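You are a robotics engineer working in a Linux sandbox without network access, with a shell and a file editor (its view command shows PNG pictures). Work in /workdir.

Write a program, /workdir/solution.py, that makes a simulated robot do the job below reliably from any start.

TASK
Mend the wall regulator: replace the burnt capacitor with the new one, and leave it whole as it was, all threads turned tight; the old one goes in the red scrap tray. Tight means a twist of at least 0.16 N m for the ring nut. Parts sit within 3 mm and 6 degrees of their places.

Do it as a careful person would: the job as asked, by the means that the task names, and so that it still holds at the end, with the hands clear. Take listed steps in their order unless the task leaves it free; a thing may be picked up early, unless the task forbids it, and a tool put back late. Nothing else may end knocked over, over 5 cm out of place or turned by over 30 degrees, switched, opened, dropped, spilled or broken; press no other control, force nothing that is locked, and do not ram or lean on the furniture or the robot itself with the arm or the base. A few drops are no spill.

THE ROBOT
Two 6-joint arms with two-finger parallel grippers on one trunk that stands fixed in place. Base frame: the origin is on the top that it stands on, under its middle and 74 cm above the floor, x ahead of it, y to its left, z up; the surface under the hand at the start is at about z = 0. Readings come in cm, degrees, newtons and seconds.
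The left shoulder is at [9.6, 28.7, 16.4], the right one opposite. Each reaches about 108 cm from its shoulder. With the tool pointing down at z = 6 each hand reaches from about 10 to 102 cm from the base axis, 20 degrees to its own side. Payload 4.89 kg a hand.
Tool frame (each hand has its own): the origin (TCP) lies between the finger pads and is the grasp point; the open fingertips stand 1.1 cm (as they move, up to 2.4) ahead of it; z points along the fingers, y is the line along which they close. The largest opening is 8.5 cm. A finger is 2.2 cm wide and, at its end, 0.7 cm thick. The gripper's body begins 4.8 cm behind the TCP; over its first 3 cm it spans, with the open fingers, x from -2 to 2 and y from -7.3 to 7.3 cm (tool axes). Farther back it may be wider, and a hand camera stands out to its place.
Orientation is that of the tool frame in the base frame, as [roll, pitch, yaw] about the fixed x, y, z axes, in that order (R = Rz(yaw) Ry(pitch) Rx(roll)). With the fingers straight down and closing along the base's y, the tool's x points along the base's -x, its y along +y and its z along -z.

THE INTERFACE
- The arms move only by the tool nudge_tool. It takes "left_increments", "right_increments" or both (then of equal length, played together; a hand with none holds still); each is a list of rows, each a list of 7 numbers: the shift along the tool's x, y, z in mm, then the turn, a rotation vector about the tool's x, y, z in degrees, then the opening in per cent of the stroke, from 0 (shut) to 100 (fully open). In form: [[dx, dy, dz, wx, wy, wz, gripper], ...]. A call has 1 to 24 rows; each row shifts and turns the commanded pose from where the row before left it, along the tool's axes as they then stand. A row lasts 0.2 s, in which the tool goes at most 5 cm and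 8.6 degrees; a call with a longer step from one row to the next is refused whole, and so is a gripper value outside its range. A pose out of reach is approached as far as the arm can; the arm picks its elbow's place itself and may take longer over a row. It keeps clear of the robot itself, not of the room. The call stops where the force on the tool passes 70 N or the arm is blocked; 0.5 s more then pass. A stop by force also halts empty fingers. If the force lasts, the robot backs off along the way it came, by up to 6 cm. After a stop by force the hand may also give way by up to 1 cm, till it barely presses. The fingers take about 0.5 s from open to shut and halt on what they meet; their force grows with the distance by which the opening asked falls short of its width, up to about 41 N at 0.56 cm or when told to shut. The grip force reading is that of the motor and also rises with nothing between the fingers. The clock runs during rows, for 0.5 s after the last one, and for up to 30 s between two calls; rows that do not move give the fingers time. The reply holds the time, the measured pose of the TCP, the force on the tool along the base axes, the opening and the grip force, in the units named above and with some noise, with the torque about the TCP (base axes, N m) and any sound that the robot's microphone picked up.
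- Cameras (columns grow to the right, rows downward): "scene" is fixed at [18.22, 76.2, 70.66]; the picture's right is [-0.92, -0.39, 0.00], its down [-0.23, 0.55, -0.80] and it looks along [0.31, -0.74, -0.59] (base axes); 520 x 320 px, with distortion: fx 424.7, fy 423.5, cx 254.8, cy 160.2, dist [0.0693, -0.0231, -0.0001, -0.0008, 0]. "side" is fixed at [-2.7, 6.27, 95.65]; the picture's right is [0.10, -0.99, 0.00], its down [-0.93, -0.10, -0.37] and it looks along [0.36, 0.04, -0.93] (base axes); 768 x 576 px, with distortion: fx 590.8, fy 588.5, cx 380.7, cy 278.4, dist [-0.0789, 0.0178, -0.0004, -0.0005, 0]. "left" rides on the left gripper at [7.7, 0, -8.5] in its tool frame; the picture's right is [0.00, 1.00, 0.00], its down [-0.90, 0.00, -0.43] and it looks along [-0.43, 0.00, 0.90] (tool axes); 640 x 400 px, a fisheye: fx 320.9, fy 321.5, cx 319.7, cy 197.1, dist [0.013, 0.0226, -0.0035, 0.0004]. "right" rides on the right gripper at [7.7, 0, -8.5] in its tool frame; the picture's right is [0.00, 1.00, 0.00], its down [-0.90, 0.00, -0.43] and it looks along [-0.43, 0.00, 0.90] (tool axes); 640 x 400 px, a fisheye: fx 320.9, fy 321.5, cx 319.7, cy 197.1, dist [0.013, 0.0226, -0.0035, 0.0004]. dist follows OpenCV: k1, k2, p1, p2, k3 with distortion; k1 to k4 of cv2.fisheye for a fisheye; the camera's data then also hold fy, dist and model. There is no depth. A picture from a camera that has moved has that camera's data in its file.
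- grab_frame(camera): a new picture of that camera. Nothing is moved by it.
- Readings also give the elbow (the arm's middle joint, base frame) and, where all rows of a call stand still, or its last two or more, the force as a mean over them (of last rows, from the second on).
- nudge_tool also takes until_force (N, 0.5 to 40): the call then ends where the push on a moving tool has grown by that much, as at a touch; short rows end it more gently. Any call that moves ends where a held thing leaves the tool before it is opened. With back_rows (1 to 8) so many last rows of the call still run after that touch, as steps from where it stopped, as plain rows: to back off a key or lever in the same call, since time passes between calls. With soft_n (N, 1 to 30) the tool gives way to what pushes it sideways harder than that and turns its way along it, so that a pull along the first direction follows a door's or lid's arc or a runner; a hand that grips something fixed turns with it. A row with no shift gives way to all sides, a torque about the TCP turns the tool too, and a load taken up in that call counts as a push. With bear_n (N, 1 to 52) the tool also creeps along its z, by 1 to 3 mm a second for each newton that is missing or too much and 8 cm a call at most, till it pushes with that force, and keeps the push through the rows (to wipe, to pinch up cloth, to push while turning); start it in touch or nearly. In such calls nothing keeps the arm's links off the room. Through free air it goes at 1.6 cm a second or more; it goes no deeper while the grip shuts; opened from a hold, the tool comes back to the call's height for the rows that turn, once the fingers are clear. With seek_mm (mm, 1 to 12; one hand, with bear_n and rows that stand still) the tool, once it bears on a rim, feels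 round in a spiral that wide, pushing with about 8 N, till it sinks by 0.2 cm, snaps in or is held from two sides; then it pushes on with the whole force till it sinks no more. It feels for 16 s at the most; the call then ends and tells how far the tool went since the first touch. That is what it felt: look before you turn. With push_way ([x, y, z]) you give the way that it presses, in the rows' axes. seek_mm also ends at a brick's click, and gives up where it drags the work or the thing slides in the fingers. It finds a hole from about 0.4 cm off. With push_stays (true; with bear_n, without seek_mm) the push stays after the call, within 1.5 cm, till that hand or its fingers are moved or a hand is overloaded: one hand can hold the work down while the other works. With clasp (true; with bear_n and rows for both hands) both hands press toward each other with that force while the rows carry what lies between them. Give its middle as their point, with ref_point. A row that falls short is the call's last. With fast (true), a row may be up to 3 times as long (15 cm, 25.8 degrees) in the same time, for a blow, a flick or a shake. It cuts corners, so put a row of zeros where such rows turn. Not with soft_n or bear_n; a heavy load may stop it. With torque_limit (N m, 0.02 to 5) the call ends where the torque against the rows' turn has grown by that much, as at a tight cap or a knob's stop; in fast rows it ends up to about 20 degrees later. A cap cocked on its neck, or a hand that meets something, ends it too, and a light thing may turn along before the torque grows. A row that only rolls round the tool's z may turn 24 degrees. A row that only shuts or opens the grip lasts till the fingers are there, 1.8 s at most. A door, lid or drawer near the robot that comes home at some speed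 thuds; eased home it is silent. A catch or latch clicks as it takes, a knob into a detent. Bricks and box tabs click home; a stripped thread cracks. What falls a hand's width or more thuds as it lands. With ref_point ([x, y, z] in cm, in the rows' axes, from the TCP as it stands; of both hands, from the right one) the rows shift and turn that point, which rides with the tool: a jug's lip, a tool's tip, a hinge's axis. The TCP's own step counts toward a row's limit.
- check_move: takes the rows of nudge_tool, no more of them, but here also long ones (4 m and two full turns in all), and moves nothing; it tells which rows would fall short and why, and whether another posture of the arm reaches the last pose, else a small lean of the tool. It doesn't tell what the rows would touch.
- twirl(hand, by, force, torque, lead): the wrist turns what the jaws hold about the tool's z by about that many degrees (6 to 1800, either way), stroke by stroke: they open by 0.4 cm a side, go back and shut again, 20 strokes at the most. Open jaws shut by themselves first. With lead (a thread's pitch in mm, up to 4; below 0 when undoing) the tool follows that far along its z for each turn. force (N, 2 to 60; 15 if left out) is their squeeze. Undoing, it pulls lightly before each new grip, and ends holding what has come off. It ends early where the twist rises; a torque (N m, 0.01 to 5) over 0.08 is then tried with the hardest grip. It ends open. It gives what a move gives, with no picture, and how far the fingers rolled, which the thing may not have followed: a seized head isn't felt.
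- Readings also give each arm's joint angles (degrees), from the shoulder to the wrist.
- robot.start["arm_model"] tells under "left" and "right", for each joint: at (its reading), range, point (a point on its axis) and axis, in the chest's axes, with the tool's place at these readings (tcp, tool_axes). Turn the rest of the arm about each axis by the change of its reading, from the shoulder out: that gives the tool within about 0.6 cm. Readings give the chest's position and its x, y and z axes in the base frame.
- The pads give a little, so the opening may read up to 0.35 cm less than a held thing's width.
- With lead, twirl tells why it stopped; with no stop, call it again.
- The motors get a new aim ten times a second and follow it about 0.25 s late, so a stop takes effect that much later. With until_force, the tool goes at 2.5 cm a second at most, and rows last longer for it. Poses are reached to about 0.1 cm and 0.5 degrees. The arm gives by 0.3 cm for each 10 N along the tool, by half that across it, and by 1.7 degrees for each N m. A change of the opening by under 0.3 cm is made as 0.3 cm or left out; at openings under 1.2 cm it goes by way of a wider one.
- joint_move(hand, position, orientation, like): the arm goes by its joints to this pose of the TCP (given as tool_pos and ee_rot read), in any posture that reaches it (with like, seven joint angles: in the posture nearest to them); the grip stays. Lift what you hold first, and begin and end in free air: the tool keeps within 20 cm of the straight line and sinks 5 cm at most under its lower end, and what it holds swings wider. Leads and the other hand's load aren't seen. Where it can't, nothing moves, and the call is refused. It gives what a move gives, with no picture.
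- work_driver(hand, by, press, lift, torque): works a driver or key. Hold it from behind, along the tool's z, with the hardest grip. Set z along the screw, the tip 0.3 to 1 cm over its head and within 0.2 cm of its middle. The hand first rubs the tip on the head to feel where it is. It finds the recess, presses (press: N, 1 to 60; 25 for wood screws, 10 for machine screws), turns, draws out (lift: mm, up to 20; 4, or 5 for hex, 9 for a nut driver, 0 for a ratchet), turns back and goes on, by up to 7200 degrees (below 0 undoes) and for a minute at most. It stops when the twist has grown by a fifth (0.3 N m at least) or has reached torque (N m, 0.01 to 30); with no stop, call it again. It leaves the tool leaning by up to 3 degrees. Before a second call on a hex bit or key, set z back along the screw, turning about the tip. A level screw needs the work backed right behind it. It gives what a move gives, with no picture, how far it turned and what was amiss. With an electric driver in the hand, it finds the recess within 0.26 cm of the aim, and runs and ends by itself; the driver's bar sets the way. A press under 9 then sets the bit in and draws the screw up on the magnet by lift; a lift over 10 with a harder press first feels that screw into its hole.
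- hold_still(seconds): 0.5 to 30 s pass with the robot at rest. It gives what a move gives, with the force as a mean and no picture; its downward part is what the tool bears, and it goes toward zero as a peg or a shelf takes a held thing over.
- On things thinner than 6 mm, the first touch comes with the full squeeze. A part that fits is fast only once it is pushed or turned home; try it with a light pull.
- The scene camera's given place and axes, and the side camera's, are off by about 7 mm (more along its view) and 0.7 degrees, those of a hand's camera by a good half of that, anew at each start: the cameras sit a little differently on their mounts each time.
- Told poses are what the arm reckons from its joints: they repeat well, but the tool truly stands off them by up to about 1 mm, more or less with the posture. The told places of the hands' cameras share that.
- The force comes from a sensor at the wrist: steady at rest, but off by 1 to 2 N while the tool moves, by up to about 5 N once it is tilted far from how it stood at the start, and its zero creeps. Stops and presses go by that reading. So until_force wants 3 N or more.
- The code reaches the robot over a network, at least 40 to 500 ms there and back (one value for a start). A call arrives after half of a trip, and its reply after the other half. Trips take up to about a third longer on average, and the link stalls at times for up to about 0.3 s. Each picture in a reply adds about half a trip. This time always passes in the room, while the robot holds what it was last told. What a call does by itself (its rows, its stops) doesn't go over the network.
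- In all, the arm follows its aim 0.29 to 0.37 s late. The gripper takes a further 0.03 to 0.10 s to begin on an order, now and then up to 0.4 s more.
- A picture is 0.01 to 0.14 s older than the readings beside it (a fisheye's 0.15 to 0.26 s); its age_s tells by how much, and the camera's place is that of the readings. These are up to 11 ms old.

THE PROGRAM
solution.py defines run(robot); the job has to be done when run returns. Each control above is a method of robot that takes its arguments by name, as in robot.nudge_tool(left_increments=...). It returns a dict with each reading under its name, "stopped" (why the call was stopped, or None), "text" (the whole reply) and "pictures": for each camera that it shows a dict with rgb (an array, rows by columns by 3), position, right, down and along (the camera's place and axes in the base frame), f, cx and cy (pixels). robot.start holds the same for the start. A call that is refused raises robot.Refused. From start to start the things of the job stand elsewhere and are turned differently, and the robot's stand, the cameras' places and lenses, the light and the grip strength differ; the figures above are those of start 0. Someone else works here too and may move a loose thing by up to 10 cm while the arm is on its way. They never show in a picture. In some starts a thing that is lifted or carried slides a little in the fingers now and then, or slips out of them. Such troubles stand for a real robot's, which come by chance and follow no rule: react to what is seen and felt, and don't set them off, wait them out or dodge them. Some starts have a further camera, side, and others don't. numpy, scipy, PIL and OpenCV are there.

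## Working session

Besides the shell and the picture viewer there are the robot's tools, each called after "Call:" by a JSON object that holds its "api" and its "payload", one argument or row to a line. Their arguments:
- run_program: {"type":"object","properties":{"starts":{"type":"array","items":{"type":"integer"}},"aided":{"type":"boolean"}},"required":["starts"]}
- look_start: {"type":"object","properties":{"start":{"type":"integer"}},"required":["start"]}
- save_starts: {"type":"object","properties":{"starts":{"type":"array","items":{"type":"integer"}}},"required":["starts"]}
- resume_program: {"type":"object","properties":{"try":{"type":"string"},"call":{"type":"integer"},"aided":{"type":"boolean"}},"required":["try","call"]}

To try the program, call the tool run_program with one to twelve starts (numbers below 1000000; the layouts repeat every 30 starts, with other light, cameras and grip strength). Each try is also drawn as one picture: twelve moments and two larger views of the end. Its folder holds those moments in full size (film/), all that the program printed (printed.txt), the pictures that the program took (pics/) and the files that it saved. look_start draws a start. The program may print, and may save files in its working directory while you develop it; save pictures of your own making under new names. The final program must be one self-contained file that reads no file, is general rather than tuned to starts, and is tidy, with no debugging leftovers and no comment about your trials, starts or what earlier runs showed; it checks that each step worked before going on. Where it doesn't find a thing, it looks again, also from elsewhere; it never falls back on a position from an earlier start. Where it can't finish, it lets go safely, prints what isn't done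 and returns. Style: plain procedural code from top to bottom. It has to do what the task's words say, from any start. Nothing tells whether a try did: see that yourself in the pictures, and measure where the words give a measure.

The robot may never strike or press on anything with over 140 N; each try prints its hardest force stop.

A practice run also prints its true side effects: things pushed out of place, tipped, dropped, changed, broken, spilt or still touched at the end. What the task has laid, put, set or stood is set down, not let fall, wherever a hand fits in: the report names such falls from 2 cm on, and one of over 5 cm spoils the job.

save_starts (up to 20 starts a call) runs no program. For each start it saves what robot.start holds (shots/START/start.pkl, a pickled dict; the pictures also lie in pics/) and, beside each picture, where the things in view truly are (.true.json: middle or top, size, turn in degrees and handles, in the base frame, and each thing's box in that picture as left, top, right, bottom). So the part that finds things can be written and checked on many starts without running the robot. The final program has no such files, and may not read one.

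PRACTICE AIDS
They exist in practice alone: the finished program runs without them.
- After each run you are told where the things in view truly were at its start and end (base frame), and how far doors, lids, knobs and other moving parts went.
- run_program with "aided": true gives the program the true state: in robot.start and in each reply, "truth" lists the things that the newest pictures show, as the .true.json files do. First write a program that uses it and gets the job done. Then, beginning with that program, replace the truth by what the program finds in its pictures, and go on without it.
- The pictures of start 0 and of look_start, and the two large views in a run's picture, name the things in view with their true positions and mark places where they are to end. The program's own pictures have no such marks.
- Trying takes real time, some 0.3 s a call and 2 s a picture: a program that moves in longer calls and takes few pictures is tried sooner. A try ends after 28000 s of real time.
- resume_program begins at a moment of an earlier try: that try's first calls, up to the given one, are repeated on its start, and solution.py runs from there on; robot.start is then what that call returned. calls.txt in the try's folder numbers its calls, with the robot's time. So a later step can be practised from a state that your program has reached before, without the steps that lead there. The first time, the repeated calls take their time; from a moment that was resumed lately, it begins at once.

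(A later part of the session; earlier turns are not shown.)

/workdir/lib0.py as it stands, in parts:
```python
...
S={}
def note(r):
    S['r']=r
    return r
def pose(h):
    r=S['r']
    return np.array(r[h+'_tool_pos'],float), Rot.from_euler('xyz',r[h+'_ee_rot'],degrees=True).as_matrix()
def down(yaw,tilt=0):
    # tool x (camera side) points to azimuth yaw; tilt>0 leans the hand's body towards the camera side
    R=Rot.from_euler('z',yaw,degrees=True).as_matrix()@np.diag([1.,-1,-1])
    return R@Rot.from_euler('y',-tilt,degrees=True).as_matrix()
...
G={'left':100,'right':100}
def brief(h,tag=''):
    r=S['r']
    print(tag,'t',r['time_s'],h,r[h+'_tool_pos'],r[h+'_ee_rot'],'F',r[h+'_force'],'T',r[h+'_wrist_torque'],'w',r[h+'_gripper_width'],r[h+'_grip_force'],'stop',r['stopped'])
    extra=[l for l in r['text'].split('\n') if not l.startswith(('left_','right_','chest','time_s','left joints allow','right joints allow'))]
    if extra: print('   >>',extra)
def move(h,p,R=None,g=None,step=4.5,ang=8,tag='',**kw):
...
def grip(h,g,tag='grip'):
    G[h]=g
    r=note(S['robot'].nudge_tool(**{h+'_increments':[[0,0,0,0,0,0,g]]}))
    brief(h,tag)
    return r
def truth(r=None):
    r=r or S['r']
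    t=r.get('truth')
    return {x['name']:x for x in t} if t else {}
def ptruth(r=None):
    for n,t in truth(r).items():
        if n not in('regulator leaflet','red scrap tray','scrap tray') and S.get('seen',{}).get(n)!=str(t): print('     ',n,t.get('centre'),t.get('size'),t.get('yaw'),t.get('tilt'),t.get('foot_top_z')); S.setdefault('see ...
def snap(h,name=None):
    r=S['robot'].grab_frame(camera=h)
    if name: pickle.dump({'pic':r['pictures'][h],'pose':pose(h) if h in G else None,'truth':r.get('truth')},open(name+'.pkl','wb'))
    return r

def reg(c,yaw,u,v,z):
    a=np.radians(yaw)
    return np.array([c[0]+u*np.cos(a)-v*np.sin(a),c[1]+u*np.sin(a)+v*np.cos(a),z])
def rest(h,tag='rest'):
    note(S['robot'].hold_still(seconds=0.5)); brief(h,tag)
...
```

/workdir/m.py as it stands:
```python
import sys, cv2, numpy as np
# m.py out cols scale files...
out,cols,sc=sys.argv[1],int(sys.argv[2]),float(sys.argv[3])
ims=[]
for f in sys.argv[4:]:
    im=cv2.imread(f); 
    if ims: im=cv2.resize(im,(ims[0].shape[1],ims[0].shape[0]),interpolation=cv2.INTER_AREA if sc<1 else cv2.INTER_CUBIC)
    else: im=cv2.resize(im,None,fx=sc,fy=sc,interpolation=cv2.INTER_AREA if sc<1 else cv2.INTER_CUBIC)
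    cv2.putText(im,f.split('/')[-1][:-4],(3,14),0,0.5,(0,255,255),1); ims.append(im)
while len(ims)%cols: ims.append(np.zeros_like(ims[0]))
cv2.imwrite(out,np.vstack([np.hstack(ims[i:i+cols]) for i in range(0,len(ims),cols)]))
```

View /workdir/v/a.png

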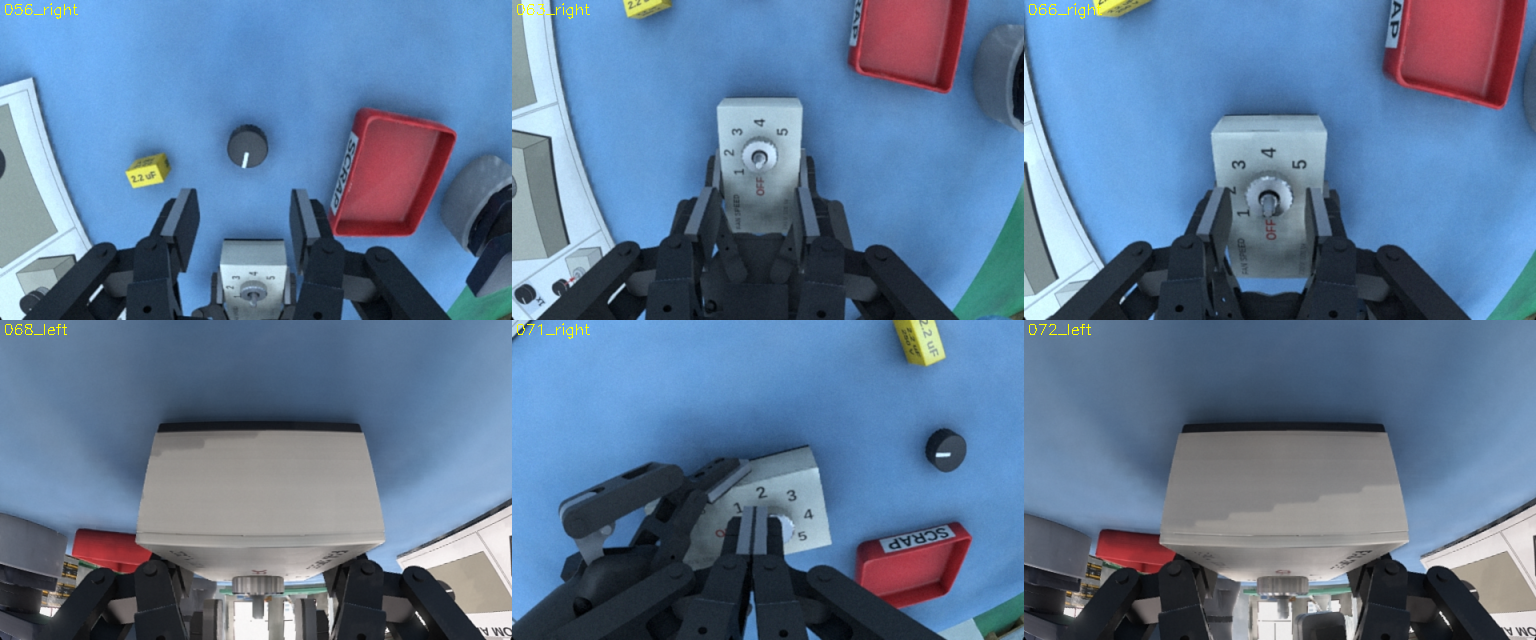

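```bash
cd /workdir; cat > exp.py <<'E'
def run(robot):
    S['robot']=robot; note(robot.start)
    c=[27.4,-1.1]; y=-83
    move('right',pose('right')[0]*[1,1,0]+[0,0,36],down(180))
    move('left',pose('left')[0]*[1,1,0]+[0,0,36],down(180))
    move('right',[28,-15,30],down(y))
    print(truth(snap('right')).get('scrap tray'))
    move('left',reg(c,y,-12,0,25),down(y+180,38))
    move('left',reg(c,y,1.2,0,10),down(y+180,38))
    move('left',reg(c,y,1.2,0,2.6),down(y+180,38),step=2)
    grip('left',0)
    move('right',reg(c,y,8,0,17),down(y,20),g=50)
    tip=reg(c,y,2.2,0,5.1)
    R=down(y,20)
    move('right',tip-R[:,2]*6,R,step=2)
    move('right',tip-R[:,2]*2.37,R,step=1,until_force=6)
    grip('right',0)
    p,R=pose('right')
    for i in range(20):
        r=note(robot.nudge_tool(right_increments=[[*(R.T@[0,0,2]),0,0,0,0]])); brief('right')
        if 'pop' in r['text']: break
    move('right',p+[0,0,3],R,step=2)
    ptruth(snap('right'))
    move('right',[36,-10,9],R)
    move('right',[36,-10,3.5],R)
    move('right',[36,-10,2],R,step=0.3,until_force=4)
    grip('right',55)
    move('right',[36,-10,10],down(y))
    ptruth(snap('right'))
    grip('left',85)
    move('left',reg(c,y,-3.6,0,2.6),down(y+180,38),step=2)
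    grip('left',0)
    move('right',reg(c,y,2.2,0,12),down(y),g=45)
    snap('right')
    move('right',reg(c,y,2.2,0,6.1),down(y),step=1,until_force=5)
    rest('right'); snap('right');snap('left')
    for i in range(4):
        r=note(robot.twirl(hand='right',by=-360,force=20,lead=-1)); brief('right'); brief('left','  ')
        ptruth(snap('right'));snap('left')
        if r['stopped']: break
E
cat lib0.py exp.py > solution.py
```

```text
(no output)
```

Call:
{"api": "run_program", "payload": {
  "starts": [29],
  "aided": true
}}

```text
start 29: the program ran to its end; ended at 209 s after 49 calls; force stops 0; side effects: wr cover is still touched; picture: runs/008_start29/film.png
truly, at the start (base frame, cm): regulator base middle [27.4, -1.1, 2.8], turned -83.0 degrees; new capacitor middle [33.3, 12.3, 1.1], turned 40.0 degrees; regulator cover middle [27.4, -1.1, 1.9], turned -83.0 degrees; ring nut middle [27.7, -3.3, 3.9], turned -83.0 degrees; speed knob middle [27.7, -3.3, 5.4], turned -83.0 degrees; red scrap tray top [13.1, -13.9, 0.4], turned 5.0 degrees; regulator leaflet middle [53.8, 14.2, 13.3], turned -84.0 degrees
truly, at the end (base frame, cm): regulator base middle [27.4, -1.3, 2.8], turned -83.0 degrees; new capacitor middle [33.3, 12.3, 1.1], turned 40.0 degrees; regulator cover middle [27.4, -1.2, 2.0], turned -83.0 degrees; ring nut middle [27.6, -3.5, 4.5], turned -87.0 degrees; speed knob middle [36.0, -9.2, 0.8], turned -83.0 degrees; red scrap tray top [13.1, -13.9, 0.4], turned 5.0 degrees; scrap tray middle [13.1, -13.9, 1.3], turned 5.0 degrees; regulator leaflet middle [53.8, 14.2, 13.3], turned -84.0 degrees
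0.0, 38.2, 96.9] F [-2.0, -1.8, -2.4] T [-0.05, -0.21, 0.2] w 7.28 0.2 stop None
 t 50.4 left [26.94, 2.47, 2.59] [180.0, 38.3, 97.0] F [-2.0, -2.0, -2.3] T [-0.01, -0.25, 0.2] w 7.28 0.1 stop None
grip t 52.6 left [26.93, 2.46, 2.62] [180.0, 38.2, 96.9] F [-2.1, -2.2, -2.2] T [0.0, -0.26, 0.15] w 5.89 46.7 stop None
 t 54.3 right [27.62, -3.28, 12.03] [-179.9, 0.0, -83.2] F [0.2, -0.5, 0.5] T [0.08, 0.04, -0.01] w 3.89 0.1 stop None
 t 58.5 right [27.68, -3.32, 6.08] [179.9, 0.1, -82.7] F [-0.1, 0.5, 0.6] T [-0.08, -0.02, 0.0] w 3.89 0.1 stop None
rest t 60.0 right [27.68, -3.32, 6.09] [179.9, 0.1, -82.7] F [-0.3, 0.5, 0.4] T [-0.08, -0.04, 0.0] w 3.89 0.1 stop None
 t 97.2 right [27.68, -3.35, 6.21] [180.0, 0.1, -82.9] F [0.0, -0.2, 0.5] T [0.02, -0.01, -0.01] w 3.89 0.0 stop None
   >> ['fingers rolled: -360.0', 'strokes: 4']
   t 97.2 left [26.93, 2.47, 2.63] [180.0, 38.2, 96.9] F [-2.2, -2.0, -1.8] T [-0.01, -0.26, 0.2] w 5.89 47.1 stop None
   >> ['fingers rolled: -360.0', 'strokes: 4']
      regulator base [27.4, -1.2, 2.8] [11.1, 5.9, 5.6] -83.0 0 [0.0, 5.6]
      regulator cover [27.4, -1.2, 2.0] [11.1, 5.9, 3.1] -83.0 0 [0.4, 3.5]
      ring nut [27.7, -3.4, 4.1] [2.6, 2.6, 0.9] -84.0 0 [3.6, 4.5]
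 t 133.8 right [27.71, -3.44, 6.38] [179.6, 0.4, -83.2] F [0.3, -0.2, 0.3] T [0.01, 0.04, 0.0] w 3.89 0.1 stop None
   >> ['fingers rolled: -360.0', 'strokes: 4']
   t 133.8 left [26.93, 2.47, 2.63] [180.0, 38.2, 96.9] F [-1.9, -2.1, -1.8] T [0.05, -0.23, 0.2] w 5.89 46.0 stop None
   >> ['fingers rolled: -360.0', 'strokes: 4']
      ring nut [27.7, -3.4, 4.2] [2.6, 2.6, 0.9] -84.0 0 [3.8, 4.7]
 t 170.5 right [27.71, -3.42, 6.55] [178.6, 0.5, -83.7] F [0.0, -0.2, 0.0] T [0.03, 0.0, -0.02] w 3.89 0.0 stop None
   >> ['fingers rolled: -360.0', 'strokes: 4']
   t 170.5 left [26.93, 2.47, 2.63] [180.0, 38.3, 96.9] F [-2.0, -1.8, -2.0] T [-0.04, -0.22, 0.18] w 5.89 46.9 stop None
   >> ['fingers rolled: -360.0', 'strokes: 4']
      ring nut [27.6, -3.4, 4.4] [2.6, 2.6, 0.9] -86.0 0 [3.9, 4.8]
 t 207.3 right [27.75, -3.37, 6.64] [177.8, 0.5, -83.6] F [0.1, 0.0, -0.1] T [0.0, 0.01, -0.01] w 3.89 0.0 stop None
   >> ['fingers rolled: -360.0', 'strokes: 4']
   t 207.3 left [26.93, 2.45, 2.64] [180.0, 38.2, 96.9] F [-2.0, -1.9, -2.2] T [0.02, -0.22, 0.2] w 5.89 46.4 stop None
   >> ['fingers rolled: -360.0', 'strokes: 4']
      regulator base [27.4, -1.3, 2.8] [11.1, 5.9, 5.6] -83.0 0 [0.0, 5.6]
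      ring nut [27.6, -3.5, 4.5] [2.6, 2.6, 0.9] -87.0 0 [4.1, 5.0]
```

```bash
cd /workdir; grep -n -B3 -A3 pop runs/008_start29/printed.txt | cut -c1-170; cat > exp.py <<'E'
def run(robot):
    S['robot']=robot; note(robot.start)
    c=[27.4,-1.25]; y=-83
    G['left']=0; G['right']=45
    move('right',[27.65,-3.45,6.7],down(y))
    for i in range(4):
        r=note(robot.twirl(hand='right',by=-180,force=20,lead=-1.5)); brief('right')
        ptruth(snap('right'))
        if r['stopped'] or r['right_gripper_width']<3: break
    snap('left')
    G['right']=0
    move('right',[27.65,-3.45,10],down(y),step=1)
    ptruth(snap('right'));snap('left')
    move('right',[30,-14,10],down(y))
    move('right',[30,-14,3.3],down(y))
    move('right',[30,-14,2.0],down(y),step=0.3,until_force=4)
    grip('right',50)
    move('right',[30,-14,8],down(y))
    ptruth(snap('right'))
    grip('left',100)
    move('left',reg(c,y,-12,0,14),down(y+180,20))
    move('right',reg(c,y,0,0,12),down(y),g=100)
    ptruth(snap('right'))
    move('right',reg(c,y,0,0,4),down(y),step=2)
    grip('right',0)
    for i in range(4):
        move('right',reg(c,y,0,0,4.5+i*0.5),down(y),step=1)
    ptruth(snap('left'))
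    move('right',reg(c,y,0,0,11),down(y),step=1)
    ptruth(snap('right'));snap('left')
    move('right',[26,-24,11],down(y))
    move('right',[26,-24,4.5],down(y))
    move('right',[26,-24,3],down(y),step=0.3,until_force=4)
    grip('right',100)
    move('right',[26,-24,12],down(y))
    move('left',reg(c,y,-14,0,22),down(y+180,20))
    move('right',reg(c,y,-4,0,8),down(y))
    ptruth(snap('right'))
    move('right',reg(c,y,-4,0,12),down(y))
    move('right',reg(c,y,0,0,7),down(y-90,10))
    ptruth(snap('right'))
    move('right',reg(c,y,12,0,20),down(y))
    move('left',reg(c,y,0,0,8),down(y+180,15))
    ptruth(snap('left'))
E
cat lib0.py exp.py > solution.py
```

```text
18- t 33.2 right [27.81, -4.0, 7.94] [-179.8, 19.7, -82.9] F [1.0, 0.1, -19.7] T [-0.42, -0.26, -0.12] w 2.99 46.6 stop None
19- t 34.5 right [27.8, -4.0, 8.03] [-179.8, 19.7, -82.9] F [0.8, 0.0, -22.5] T [-0.43, -0.29, -0.12] w 2.99 46.5 stop None
20- t 35.9 right [27.77, -4.07, 8.91] [-179.8, 20.3, -82.8] F [-1.5, 1.1, 0.7] T [-0.2, -0.19, -0.07] w 2.99 47.2 stop None
21:   >> ['heard: pop']
22- t 37.2 right [27.79, -4.07, 10.35] [179.6, 19.9, -83.1] F [-1.9, 0.9, 0.4] T [-0.15, -0.25, -0.11] w 2.99 46.8 stop None
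23-      regulator base [27.5, -1.1, 2.8] [11.1, 5.9, 5.6] -83.0 0 [0.0, 5.6]
24-      new capacitor [33.3, 12.3, 1.1] [1.6, 3.0, 2.2] 40.0 0 [0.0, 2.2]
```

Call:
{"api": "resume_program", "payload": {
  "try": "runs/008_start29",
  "call": 49,
  "aided": true
}}

```text
start 29: the program ran to its end; ended at 357 s after 47 calls; force stops 0; side effects: none; picture: runs/009_start29/film.png
truly, at the start (base frame, cm): regulator base middle [27.4, -1.1, 2.8], turned -83.0 degrees; new capacitor middle [33.3, 12.3, 1.1], turned 40.0 degrees; regulator cover middle [27.4, -1.1, 1.9], turned -83.0 degrees; ring nut middle [27.7, -3.3, 3.9], turned -83.0 degrees; speed knob middle [27.7, -3.3, 5.4], turned -83.0 degrees; red scrap tray top [13.1, -13.9, 0.4], turned 5.0 degrees; regulator leaflet middle [53.8, 14.2, 13.3], turned -84.0 degrees
truly, at the end (base frame, cm): regulator base middle [26.0, -24.0, 2.8], turned -82.0 degrees; new capacitor middle [33.3, 12.3, 1.1], turned 40.0 degrees; regulator cover middle [26.0, -24.0, 2.0], turned -81.0 degrees; ring nut middle [26.3, -26.2, 4.8], turned -94.0 degrees; speed knob middle [36.0, -9.2, 0.8], turned -83.0 degrees; red scrap tray top [13.1, -13.9, 0.4], turned 5.0 degrees; scrap tray middle [13.1, -13.9, 1.3], turned 5.0 degrees; regulator leaflet middle [53.8, 14.2, 13.3], turned -84.0 degrees
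0.0, 0.1, -1.8] T [-0.01, -0.01, -0.02] w 5.89 46.4 stop None
      regulator base [27.5, -1.2, 3.9] [11.1, 5.9, 5.6] -83.0 1 [1.0, 6.8]
      regulator cover [27.4, -1.1, 4.0] [11.1, 5.9, 3.1] -83.0 0 [2.4, 5.5]
      ring nut [27.8, -3.3, 6.0] [2.6, 2.6, 0.9] -96.0 1 [5.5, 6.5]
 t 330.4 right [27.37, -1.32, 11.08] [-179.9, 0.0, -83.2] F [0.0, -0.2, -2.3] T [0.04, 0.01, -0.01] w 5.89 46.8 stop None
      regulator base [27.4, -1.3, 8.9] [11.1, 5.9, 5.6] -83.0 2 [5.9, 11.9]
      regulator cover [27.3, -1.2, 9.0] [11.1, 5.9, 3.1] -83.0 0 [7.4, 10.6]
      ring nut [27.7, -3.4, 11.0] [2.6, 2.6, 0.9] -96.0 2 [10.5, 11.6]
 t 333.9 right [25.92, -23.95, 10.94] [179.9, 0.1, -83.2] F [-0.2, 0.4, -1.5] T [-0.06, -0.02, 0.0] w 5.89 47.0 stop None
 t 335.5 right [25.99, -24.06, 4.58] [179.9, 0.1, -83.2] F [0.6, -0.6, 0.2] T [0.0, 0.06, 0.01] w 5.89 47.0 stop None
 t 337.2 right [26.06, -24.03, 4.31] [179.9, 0.1, -82.7] F [0.3, -0.2, 0.0] T [0.02, 0.04, -0.01] w 5.89 47.0 stop stopped in row 4 (right hand): the force on the tool changed by as much as was asked; the commanded pose now lies on the row's line, as far along as the tool got
   >> ["stopped in row 4 (right hand): the force on the tool changed by as much as was asked; the commanded pose now lies on the row's line, as far along as the tool got"]
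grip t 338.8 right [26.06, -24.03, 4.31] [179.9, 0.1, -82.7] F [0.3, -0.2, 0.5] T [0.04, 0.04, 0.0] w 8.53 0.1 stop None
 t 340.2 right [25.95, -23.95, 11.93] [-179.7, -0.2, -83.2] F [0.2, 0.3, -0.1] T [-0.04, 0.03, -0.01] w 8.53 0.0 stop None
 t 341.8 left [25.68, 12.65, 22.02] [179.8, 20.3, 96.9] F [-0.9, -1.1, -1.2] T [0.07, -0.13, 0.04] w 8.53 0.1 stop None
 t 344.1 right [26.83, 2.67, 7.98] [-179.8, -0.4, -83.2] F [-0.2, 0.2, 0.5] T [-0.02, -0.04, 0.0] w 8.53 0.0 stop None
      regulator base [26.0, -24.0, 2.8] [11.1, 5.9, 5.6] -82.0 0 [0.0, 5.6]
      regulator cover [26.0, -24.0, 2.0] [11.1, 5.9, 3.1] -81.0 0 [0.4, 3.5]
      ring nut [26.3, -26.2, 4.8] [2.6, 2.6, 0.9] -94.0 0 [4.4, 5.3]
 t 346.0 right [26.96, 2.73, 12.0] [179.8, 0.6, -82.7] F [-0.1, -0.2, -0.6] T [0.01, -0.02, -0.03] w 8.53 0.1 stop None
 t 349.5 right [27.39, -1.3, 7.1] [-179.9, 9.9, -173.1] F [0.1, 0.5, 0.3] T [-0.07, 0.02, -0.01] w 8.53 0.0 stop None
 t 353.6 right [28.85, -13.19, 19.98] [-180.0, 0.0, -83.1] F [0.5, 0.3, 0.0] T [-0.03, 0.07, -0.01] w 8.53 0.0 stop None
 t 355.8 left [27.33, -1.15, 7.92] [-179.8, 14.5, 97.1] F [-0.5, -0.4, -0.4] T [0.03, -0.06, 0.04] w 8.53 0.0 stop None
```

```bash
cd /workdir; cut -c1-200 runs/009_start29/printed.txt | head -36;  cd runs/009_start29/pics; ls *.png; python3 /workdir/m.py /workdir/v/a.png 3 0.8 $(ls *.png | tail -15| head -9)
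```

```text
 t 209.9 right [27.63, -3.46, 6.72] [179.9, 0.0, -83.2] F [0.5, 0.0, -0.2] T [0.0, 0.07, -0.02] w 3.89 0.1 stop None
 t 231.4 right [27.62, -3.39, 6.79] [179.8, 0.4, -82.9] F [0.3, 0.3, -0.5] T [-0.05, 0.03, 0.0] w 3.89 0.1 stop None
   >> ['fingers rolled: -180.0', 'strokes: 3']
      regulator base [27.4, -1.2, 2.8] [11.1, 5.9, 5.6] -83.0 0 [0.0, 5.6]
      new capacitor [33.3, 12.3, 1.1] [1.6, 3.0, 2.2] 40.0 0 [0.0, 2.2]
      regulator cover [27.4, -1.2, 2.0] [11.1, 5.9, 3.1] -83.0 0 [0.4, 3.5]
      ring nut [27.6, -3.4, 4.6] [2.6, 2.6, 0.9] 93.0 0 [4.2, 5.1]
      speed knob [36.0, -9.2, 0.8] [3.0, 3.0, 1.6] -83.0 0 [0.0, 1.6]
 t 254.1 right [27.67, -3.53, 6.87] [179.4, 0.5, -83.1] F [0.1, 0.3, 0.3] T [-0.06, 0.03, 0.0] w 3.89 0.1 stop None
   >> ['fingers rolled: -180.0', 'strokes: 3']
      regulator base [27.4, -1.3, 2.8] [11.1, 5.9, 5.6] -83.0 0 [0.0, 5.6]
      ring nut [27.6, -3.5, 4.7] [2.6, 2.6, 0.9] -87.0 0 [4.2, 5.1]
 t 276.6 right [27.73, -3.4, 6.94] [179.1, 0.5, -83.1] F [0.3, -0.3, 0.3] T [0.04, 0.04, 0.0] w 3.89 0.1 stop None
   >> ['fingers rolled: -180.0', 'strokes: 3']
      regulator base [27.4, -1.2, 2.8] [11.1, 5.9, 5.6] -83.0 0 [0.0, 5.6]
      ring nut [27.7, -3.4, 4.8] [2.6, 2.6, 0.9] 92.0 0 [4.3, 5.2]
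 t 298.7 right [27.75, -3.48, 7.03] [178.9, 0.6, -83.3] F [0.3, 0.1, 0.5] T [-0.01, 0.03, -0.01] w 3.83 0.1 stop None
   >> ['fingers rolled: -180.0', 'strokes: 3']
      regulator base [27.4, -1.3, 2.8] [11.1, 5.9, 5.6] -83.0 0 [0.0, 5.6]
      ring nut [27.7, -3.4, 4.8] [2.6, 2.6, 0.9] -89.0 0 [4.4, 5.3]
 t 301.7 right [27.55, -3.32, 9.2] [179.9, 0.2, -83.0] F [1.8, 7.2, -21.9] T [0.15, 0.08, 0.01] w 2.52 46.7 stop None
      regulator base [27.3, -1.4, 4.3] [11.1, 5.9, 5.6] -84.0 10 [0.5, 8.0]
      regulator cover [27.4, -1.5, 3.4] [11.1, 5.9, 3.1] -84.0 10 [0.8, 6.0]
      ring nut [27.5, -3.2, 6.7] [2.6, 2.6, 0.9] -97.0 10 [5.9, 7.4]
 t 304.6 right [27.86, -4.35, 10.06] [-179.9, 0.0, -83.0] F [0.4, 0.6, -0.1] T [-0.09, 0.07, -0.01] w 0.0 38.0 stop stopped in row 1 (right hand): the held thing left the tool; the commanded pose is n
   >> ['stopped in row 1 (right hand): the held thing left the tool; the commanded pose is now the measured one']
 t 306.3 right [29.9, -13.97, 3.27] [-180.0, 0.1, -83.0] F [0.3, 0.1, 0.5] T [-0.01, 0.02, 0.0] w 0.0 37.8 stop None
 t 308.5 right [30.01, -13.98, 2.4] [-179.9, 0.0, -83.0] F [-0.1, -0.1, 1.1] T [0.0, 0.06, 0.0] w 0.0 37.9 stop stopped in row 5 (right hand): the force on the tool changed by as much as was asked; th
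   >> ["stopped in row 5 (right hand): the force on the tool changed by as much as was asked; the commanded pose now lies on the row's line, as far along as the tool got"]
grip t 310.0 right [30.02, -13.97, 2.44] [-179.9, 0.0, -83.0] F [0.6, 0.2, 0.2] T [-0.03, 0.09, 0.01] w 4.29 0.1 stop None
 t 311.5 right [29.99, -13.99, 7.96] [-179.8, 0.0, -83.0] F [0.1, -0.1, -0.3] T [0.01, 0.02, -0.02] w 4.29 0.1 stop None
      regulator base [27.4, -1.2, 3.3] [11.1, 5.9, 5.6] -83.0 5 [0.0, 6.6]
      regulator cover [27.4, -1.2, 2.7] [11.1, 5.9, 3.1] -83.0 7 [0.4, 4.9]
      ring nut [27.6, -3.2, 5.5] [2.6, 2.6, 0.9] -96.0 5 [4.9, 6.1]
grip t 313.6 left [26.92, 2.49, 2.86] [-179.7, 37.4, 97.0] F [-2.0, -2.2, -2.4] T [0.03, -0.24, 0.21] w 8.53 0.1 stop None
 t 315.6 left [25.94, 10.7, 13.95] [-179.9, 20.3, 97.0] F [-0.6, -1.2, -1.4] T [0.11, -0.08, 0.04] w 8.53 0.1 stop None
064_left.png
068_right.png
071_right.png
074_right.png
077_right.png
078_left.png
080_right.png
081_left.png
087_right.png
092_right.png
099_left.png
101_right.png
102_left.png
111_right.png
114_right.png
118_left.png
```

View /workdir/v/a.png

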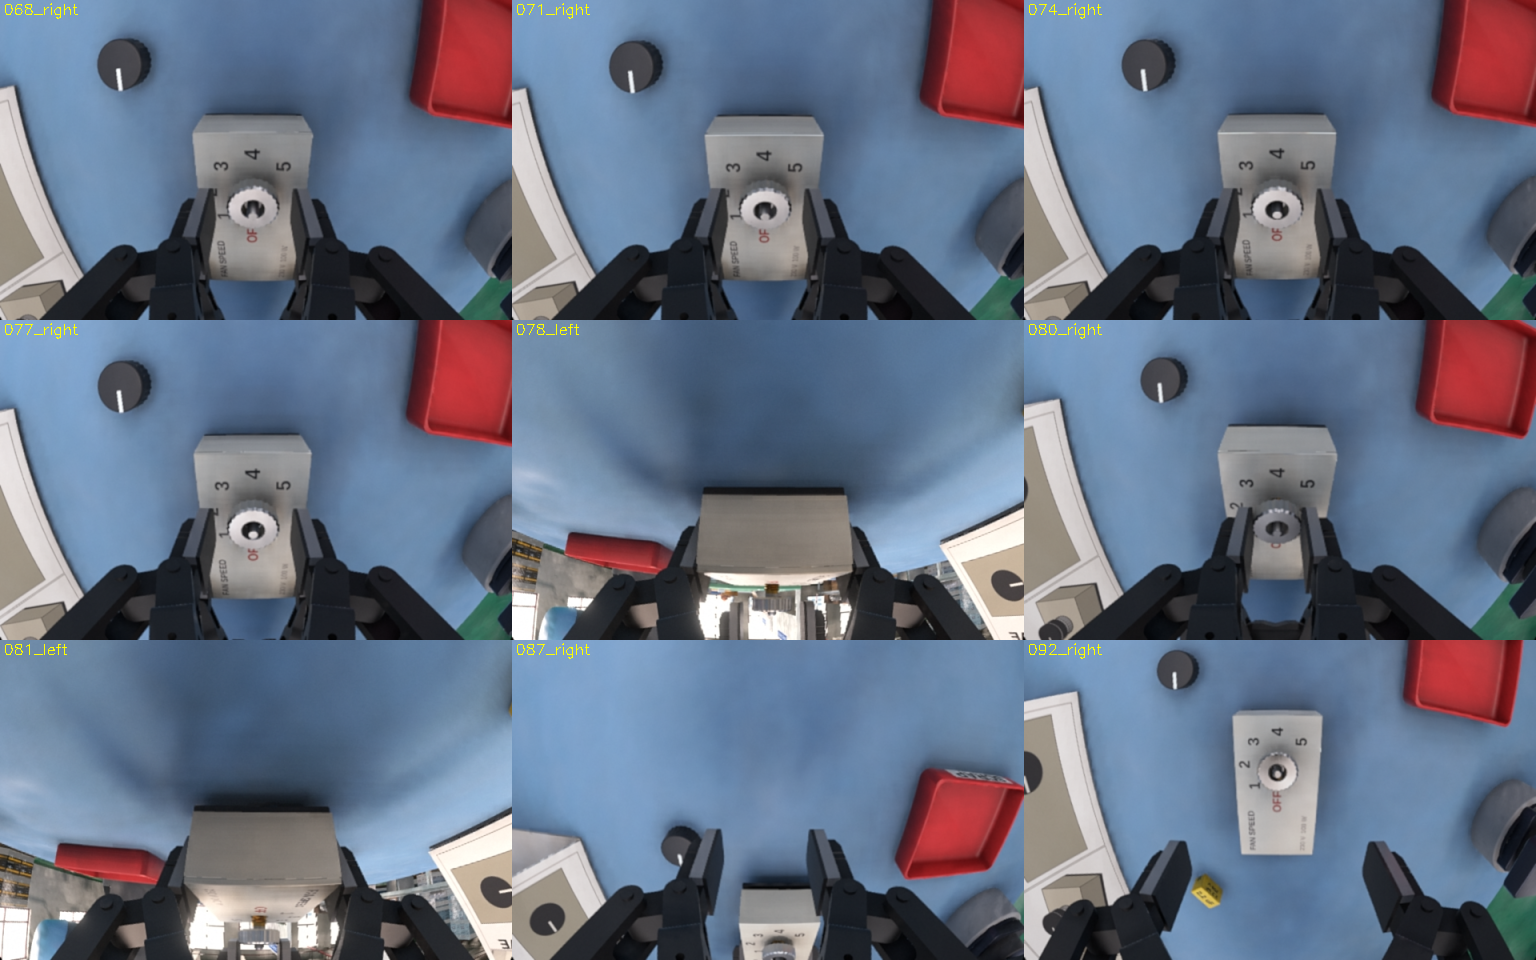

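```bash
cd /workdir; head -20 runs/009_start29/calls.txt | tr '\n' ';'; grep -n twirl runs/009_start29/calls.txt; python3 - <<'E'
s=open('exp.py').read()
s=s.replace("""    for i in range(4):
        r=note(robot.twirl(hand='right',by=-180,force=20,lead=-1.5)); brief('right')
        ptruth(snap('right'))
        if r['stopped'] or r['right_gripper_width']<3: break
""","""    r=note(robot.twirl(hand='right',by=-1500,force=20,lead=-1.5)); brief('right')
    ptruth(snap('right'))
    if r['right_gripper_width']>3: return
""")
open('exp.py','w').write(s)
E
cat lib0.py exp.py > solution.py
```

```text
1 1.1 s nudge_tool;2 2.5 s nudge_tool;3 6.2 s nudge_tool;4 6.7 s grab_frame;5 10.4 s nudge_tool;6 12.5 s nudge_tool;7 14.4 s nudge_tool;8 16.7 s nudge_tool;9 18.6 s nudge_tool;10 20.6 s nudge_tool;11 23.1 s nudge_tool;12 25.3 s nudge_tool;13 26.6 s nudge_tool;14 27.9 s nudge_tool;15 29.3 s nudge_tool;16 30.6 s nudge_tool;17 31.9 s nudge_tool;18 33.2 s nudge_tool;19 34.5 s nudge_tool;20 35.9 s nudge_tool;38:38 97.2 s twirl
41:41 133.8 s twirl
44:44 170.5 s twirl
47:47 207.3 s twirl
51:51 231.4 s twirl
53:53 254.1 s twirl
55:55 276.6 s twirl
57:57 298.7 s twirl
```

Call:
{"api": "resume_program", "payload": {
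  "try": "runs/008_start29",
  "call": 49,
  "aided": true
}}

```text
start 29: the program ran to its end; ended at 334 s after 41 calls; force stops 0; side effects: none; picture: runs/010_start29/film.png
truly, at the start (base frame, cm): regulator base middle [27.4, -1.1, 2.8], turned -83.0 degrees; new capacitor middle [33.3, 12.3, 1.1], turned 40.0 degrees; regulator cover middle [27.4, -1.1, 1.9], turned -83.0 degrees; ring nut middle [27.7, -3.3, 3.9], turned -83.0 degrees; speed knob middle [27.7, -3.3, 5.4], turned -83.0 degrees; red scrap tray top [13.1, -13.9, 0.4], turned 5.0 degrees; regulator leaflet middle [53.8, 14.2, 13.3], turned -84.0 degrees
truly, at the end (base frame, cm): regulator base middle [27.4, -1.3, 2.8], turned -83.0 degrees; new capacitor middle [33.3, 12.3, 1.1], turned 40.0 degrees; regulator cover middle [26.0, -24.0, 1.6], turned -83.0 degrees; ring nut middle [30.0, -14.0, 0.5], turned -92.0 degrees; speed knob middle [36.0, -9.2, 0.8], turned -83.0 degrees; burnt capacitor middle [27.1, 0.9, 1.9], turned -83.0 degrees; red scrap tray top [13.1, -13.9, 0.4], turned 5.0 degrees; scrap tray middle [13.1, -13.9, 1.3], turned 5.0 degrees; regulator leaflet middle [53.8, 14.2, 13.3], turned -84.0 degrees
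1.6 right [27.39, -1.22, 5.03] [179.9, 0.1, -83.0] F [0.3, -0.1, -0.7] T [-0.01, 0.04, -0.02] w 5.89 46.5 stop None
 t 302.9 right [27.39, -1.24, 5.5] [-179.7, -0.2, -83.0] F [0.4, 0.2, -0.7] T [-0.04, 0.07, -0.02] w 5.89 46.5 stop None
 t 304.2 right [27.39, -1.23, 5.98] [179.9, 0.1, -83.0] F [0.4, 0.2, -0.5] T [-0.03, 0.05, -0.01] w 5.89 47.0 stop None
      regulator base [27.4, -1.3, 2.8] [11.1, 5.9, 5.6] -83.0 0 [0.0, 5.6]
      regulator cover [27.4, -1.3, 3.9] [11.1, 5.9, 3.1] -83.0 0 [2.3, 5.4]
 t 307.2 right [27.39, -1.28, 11.0] [179.9, 0.1, -83.0] F [0.2, 0.0, -0.3] T [0.0, 0.03, -0.01] w 5.89 46.8 stop None
      regulator cover [27.4, -1.3, 8.9] [11.1, 5.9, 3.1] -83.0 0 [7.3, 10.5]
      burnt capacitor [27.1, 0.9, 1.9] [1.6, 3.0, 2.2] -83.0 0 [0.8, 3.0]
 t 310.8 right [25.98, -23.95, 11.05] [-179.9, -0.1, -83.0] F [0.5, 0.3, -0.3] T [-0.04, 0.08, -0.01] w 5.89 47.2 stop None
 t 312.5 right [26.04, -24.04, 4.54] [-179.9, -0.1, -83.0] F [0.2, -0.2, -0.3] T [0.02, 0.02, 0.01] w 5.89 46.4 stop None
 t 314.6 right [25.98, -24.0, 3.7] [-179.9, 0.0, -83.0] F [0.1, -0.5, 1.0] T [0.12, -0.02, 0.01] w 5.89 46.7 stop stopped in row 6 (right hand): the force on the tool changed by as much as was asked; the commanded pose now lies on the row's line, as far along as the tool got
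   >> ["stopped in row 6 (right hand): the force on the tool changed by as much as was asked; the commanded pose now lies on the row's line, as far along as the tool got"]
grip t 316.1 right [25.98, -24.0, 3.7] [-179.9, 0.0, -83.0] F [0.1, -0.4, 0.5] T [0.05, 0.01, 0.01] w 8.53 0.2 stop None
 t 317.6 right [25.99, -23.99, 11.99] [-179.7, 0.0, -83.0] F [0.4, -0.3, -0.3] T [0.04, 0.04, 0.0] w 8.53 0.1 stop None
 t 319.1 left [25.7, 12.7, 22.01] [180.0, 20.1, 97.0] F [-0.9, -1.0, -1.3] T [0.07, -0.12, 0.05] w 8.53 0.0 stop None
 t 321.7 right [26.92, 2.65, 7.98] [179.8, -0.1, -83.0] F [0.3, 0.0, 0.2] T [0.02, 0.03, 0.0] w 8.53 0.0 stop None
      regulator cover [26.0, -24.0, 1.6] [11.1, 5.9, 3.1] -83.0 0 [0.0, 3.1]
 t 323.6 right [26.91, 2.76, 12.01] [179.9, 0.2, -83.0] F [0.1, -0.1, -0.1] T [0.0, 0.01, -0.02] w 8.53 0.1 stop None
 t 327.1 right [27.4, -1.27, 7.0] [179.9, 10.1, -173.0] F [0.4, 0.4, 0.3] T [-0.04, 0.07, -0.01] w 8.53 0.1 stop None
 t 331.3 right [28.86, -13.09, 20.08] [-180.0, -0.2, -83.0] F [0.2, 0.1, -0.3] T [-0.01, 0.04, -0.01] w 8.53 0.1 stop None
 t 333.5 left [27.43, -1.26, 8.01] [179.8, 14.9, 96.9] F [-0.6, -0.9, -0.7] T [0.09, -0.07, 0.03] w 8.53 0.1 stop None
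```

```bash
cd /workdir; cut -c1-250 runs/010_start29/printed.txt | head -9;  cd runs/010_start29/pics; ls *.png | tr '\n' ' '; python3 - <<'E'
import cv2,glob,numpy as np
fs=sorted(glob.glob('*.png'))[-3:]
ims=[cv2.resize(cv2.imread(f)[0:340,170:470],None,fx=2,fy=2,interpolation=cv2.INTER_CUBIC) for f in fs]
cv2.imwrite('/workdir/v/a.png',np.hstack(ims))
E
```

```text
 t 209.9 right [27.64, -3.46, 6.72] [179.9, 0.0, -83.2] F [0.5, 0.0, -0.2] T [0.0, 0.07, -0.02] w 3.89 0.0 stop None
 t 273.3 right [27.59, -3.41, 7.59] [179.7, 0.6, 16.1] F [0.1, 0.4, -0.3] T [-0.05, 0.01, -0.02] w 2.61 47.0 stop it has come off its thread and is still held
   >> ['fingers rolled: -820.0', 'strokes: 6', 'stopped: it has come off its thread and is still held']
      regulator base [27.4, -1.2, 2.8] [11.1, 5.9, 5.6] -83.0 0 [0.0, 5.6]
      new capacitor [33.3, 12.3, 1.1] [1.6, 3.0, 2.2] 40.0 0 [0.0, 2.2]
      regulator cover [27.4, -1.2, 2.0] [11.1, 5.9, 3.1] -83.0 0 [0.4, 3.5]
      ring nut [27.6, -3.4, 5.4] [2.6, 2.6, 0.9] 12.0 0 [5.0, 5.9]
      speed knob [36.0, -9.2, 0.8] [3.0, 3.0, 1.6] -83.0 0 [0.0, 1.6]
 t 278.3 right [27.55, -3.4, 10.05] [179.9, 0.2, -82.7] F [0.3, 0.0, -0.2] T [-0.02, 0.04, -0.02] w 2.55 47.1 stop None
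065_left.png 069_right.png 070_left.png 072_right.png 073_left.png 080_right.png 084_right.png 092_left.png 094_right.png 095_left.png 104_right.png 107_right.png 110_left.png 
```

View /workdir/v/a.png

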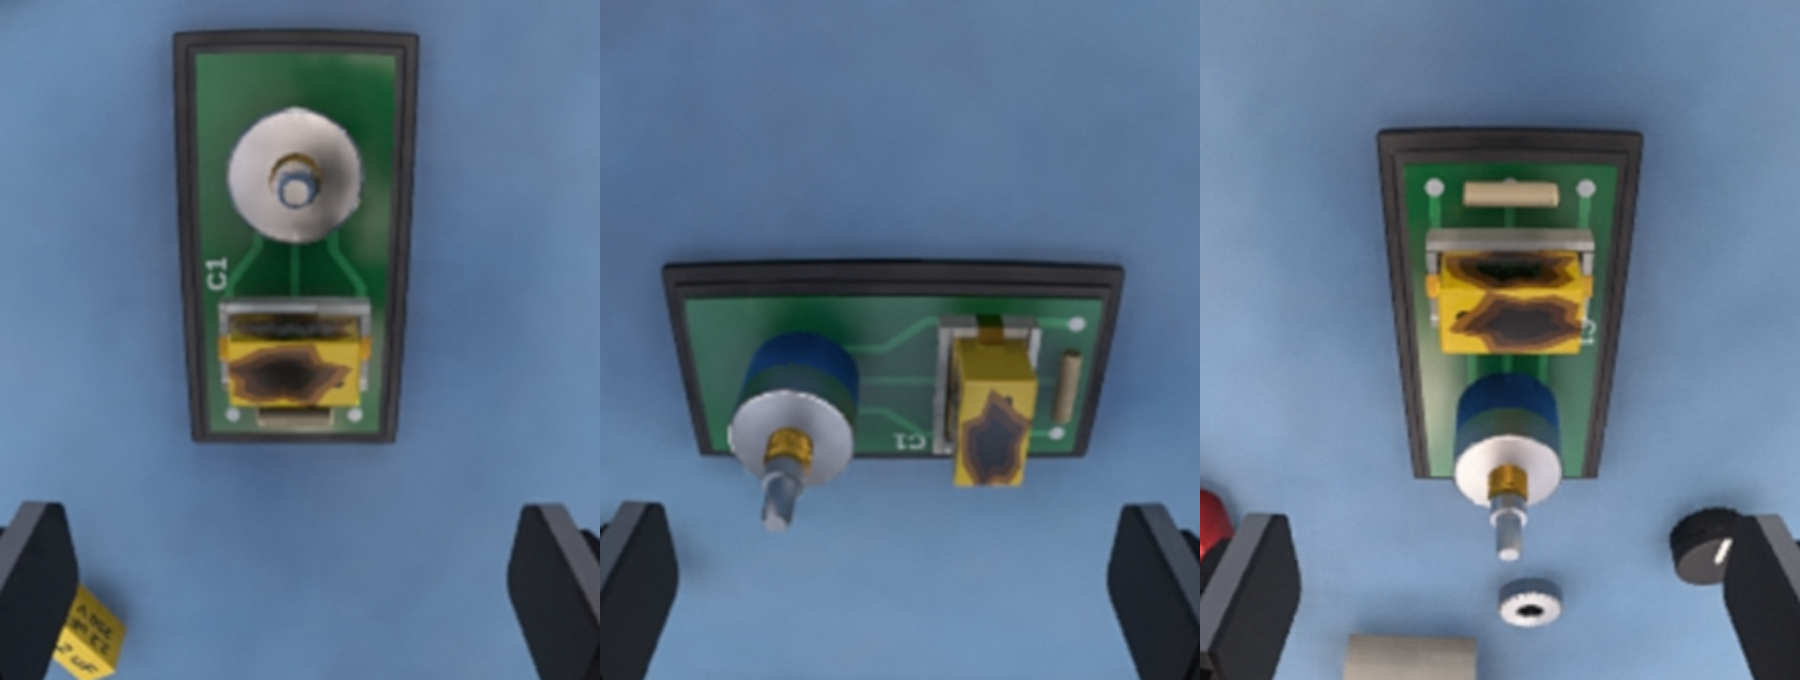

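```bash
cd /workdir; tail -2 runs/010_start29/calls.txt; cat > exp.py <<'E'
def run(robot):
    S['robot']=robot; note(robot.start)
    c=[27.4,-1.3]; y=-83
    move('left',reg(c,y,-12,0,14),down(y+180,20),g=46)
    R=down(y,38)
    move('right',reg(c,y,3,0,12),R,g=80)
    move('right',reg(c,y,-0.5,0,7),R)
    move('right',reg(c,y,-0.5,0,3),R,step=2)
    move('right',reg(c,y,-0.5,0,1.5),R,step=0.3,until_force=4)
    p,_=pose('right')
    move('right',p+[0,0,0.25],R)
    grip('right',0); rest('right')
    ptruth(snap('right'))
    R=down(y+180,20)
    tip=reg(c,y,-2.2,0,2.0)
    move('left',tip-R[:,2]*7,R,step=3)
    move('left',tip-R[:,2]*2.37,R,step=1,until_force=6)
    snap('left')
    grip('left',0); rest('left')
    snap('left');snap('right')
    p,R=pose('left')
    for i in range(20):
        r=note(robot.nudge_tool(left_increments=[[*(R.T@[0,0,2]),0,0,0,0]])); brief('left'); brief('right','   ')
        if 'heard' in r['text']: break
    move('left',p+[0,0,3],R,step=2)
    ptruth(snap('left'));snap('right')
    move('left',p+[0,0,7],R,step=2)
    ptruth(snap('left'))
E
cat lib0.py exp.py > solution.py
```

```text
89 333.5 s nudge_tool
90 333.9 s grab_frame
```

Call:
{"api": "resume_program", "payload": {
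  "try": "runs/010_start29",
  "call": 90,
  "aided": true
}}

```text
start 29: the program ran to its end; ended at 389 s after 41 calls; force stops 1, the hardest at 410 N; side effects: wr cover is still touched; picture: runs/011_start29/film.png
truly, at the start (base frame, cm): regulator base middle [27.4, -1.1, 2.8], turned -83.0 degrees; new capacitor middle [33.3, 12.3, 1.1], turned 40.0 degrees; regulator cover middle [27.4, -1.1, 1.9], turned -83.0 degrees; ring nut middle [27.7, -3.3, 3.9], turned -83.0 degrees; speed knob middle [27.7, -3.3, 5.4], turned -83.0 degrees; red scrap tray top [13.1, -13.9, 0.4], turned 5.0 degrees; regulator leaflet middle [53.8, 14.2, 13.3], turned -84.0 degrees
truly, at the end (base frame, cm): regulator base middle [27.6, -2.9, 2.8], turned -83.0 degrees; new capacitor middle [33.3, 12.3, 1.1], turned 40.0 degrees; regulator cover middle [27.6, -2.9, 2.0], turned -83.0 degrees; ring nut middle [30.0, -14.0, 0.5], turned -88.0 degrees; speed knob middle [36.0, -9.2, 0.8], turned -83.0 degrees; red scrap tray top [13.1, -13.9, 0.4], turned 5.0 degrees; scrap tray middle [13.1, -13.9, 1.3], turned 5.0 degrees; regulator leaflet middle [53.8, 14.2, 13.3], turned -84.0 degrees
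p None
   >> ['stops so far: 1, the hardest at 410 N']
 t 377.0 left [27.0, 2.31, 8.98] [-180.0, 20.1, 97.1] F [-0.6, -1.0, -1.3] T [0.07, -0.09, 0.03] w 0.0 35.7 stop None
   >> ['stops so far: 1, the hardest at 410 N']
    t 377.0 right [27.37, -0.83, 2.6] [-180.0, 37.8, -83.0] F [-2.9, 1.0, 1.4] T [-0.23, -0.35, -0.24] w 5.89 46.8 stop None
   >> ['stops so far: 1, the hardest at 410 N']
 t 378.3 left [26.99, 2.32, 9.24] [-180.0, 20.2, 97.1] F [-1.0, -0.9, -1.2] T [0.1, -0.15, 0.03] w 0.0 36.0 stop None
   >> ['stops so far: 1, the hardest at 410 N']
    t 378.3 right [27.37, -0.83, 2.6] [-180.0, 37.8, -83.0] F [-2.9, 0.9, 1.6] T [-0.24, -0.34, -0.24] w 5.89 46.0 stop None
   >> ['stops so far: 1, the hardest at 410 N']
 t 379.6 left [27.03, 2.32, 9.43] [-180.0, 20.2, 97.1] F [-1.0, -1.2, -1.3] T [0.11, -0.12, 0.03] w 0.0 35.7 stop None
   >> ['stops so far: 1, the hardest at 410 N']
    t 379.6 right [27.37, -0.83, 2.6] [-180.0, 37.8, -83.0] F [-2.8, 1.0, 1.3] T [-0.22, -0.35, -0.25] w 5.89 46.8 stop None
   >> ['stops so far: 1, the hardest at 410 N']
 t 381.1 left [27.0, 2.31, 9.61] [-180.0, 20.2, 97.1] F [-0.8, -1.2, -1.3] T [0.08, -0.12, 0.02] w 0.0 35.6 stop None
   >> ['stops so far: 1, the hardest at 410 N']
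    t 381.1 right [27.37, -0.83, 2.6] [-180.0, 37.8, -83.0] F [-3.1, 1.1, 1.4] T [-0.24, -0.37, -0.26] w 5.89 47.0 stop None
   >> ['stops so far: 1, the hardest at 410 N']
 t 382.5 left [26.98, 2.32, 9.86] [-180.0, 20.2, 97.1] F [-1.0, -1.6, -1.6] T [0.13, -0.14, 0.05] w 0.0 35.4 stop None
   >> ['stops so far: 1, the hardest at 410 N']
    t 382.5 right [27.37, -0.83, 2.6] [-180.0, 37.8, -83.0] F [-3.0, 0.8, 1.6] T [-0.22, -0.35, -0.25] w 5.89 46.8 stop None
   >> ['stops so far: 1, the hardest at 410 N']
 t 383.8 left [27.01, 2.3, 10.03] [-180.0, 20.2, 97.1] F [-1.0, -1.4, -1.3] T [0.12, -0.14, 0.03] w 0.0 35.4 stop None
   >> ['stops so far: 1, the hardest at 410 N']
    t 383.8 right [27.37, -0.83, 2.6] [-180.0, 37.8, -83.0] F [-2.9, 1.0, 1.6] T [-0.25, -0.34, -0.25] w 5.89 46.9 stop None
   >> ['stops so far: 1, the hardest at 410 N']
 t 385.1 left [26.97, 2.31, 9.11] [-179.9, 20.1, 97.1] F [-1.1, -1.2, -0.4] T [0.11, -0.15, 0.07] w 0.0 35.6 stop None
   >> ['stops so far: 1, the hardest at 410 N']
      regulator base [27.6, -2.9, 2.8] [11.1, 5.9, 5.6] -83.0 0 [0.0, 5.6]
 t 388.1 left [27.0, 2.29, 13.07] [-180.0, 20.1, 97.1] F [-0.9, -1.2, -1.3] T [0.1, -0.13, 0.04] w 0.0 35.5 stop None
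   >> ['stops so far: 1, the hardest at 410 N']
```

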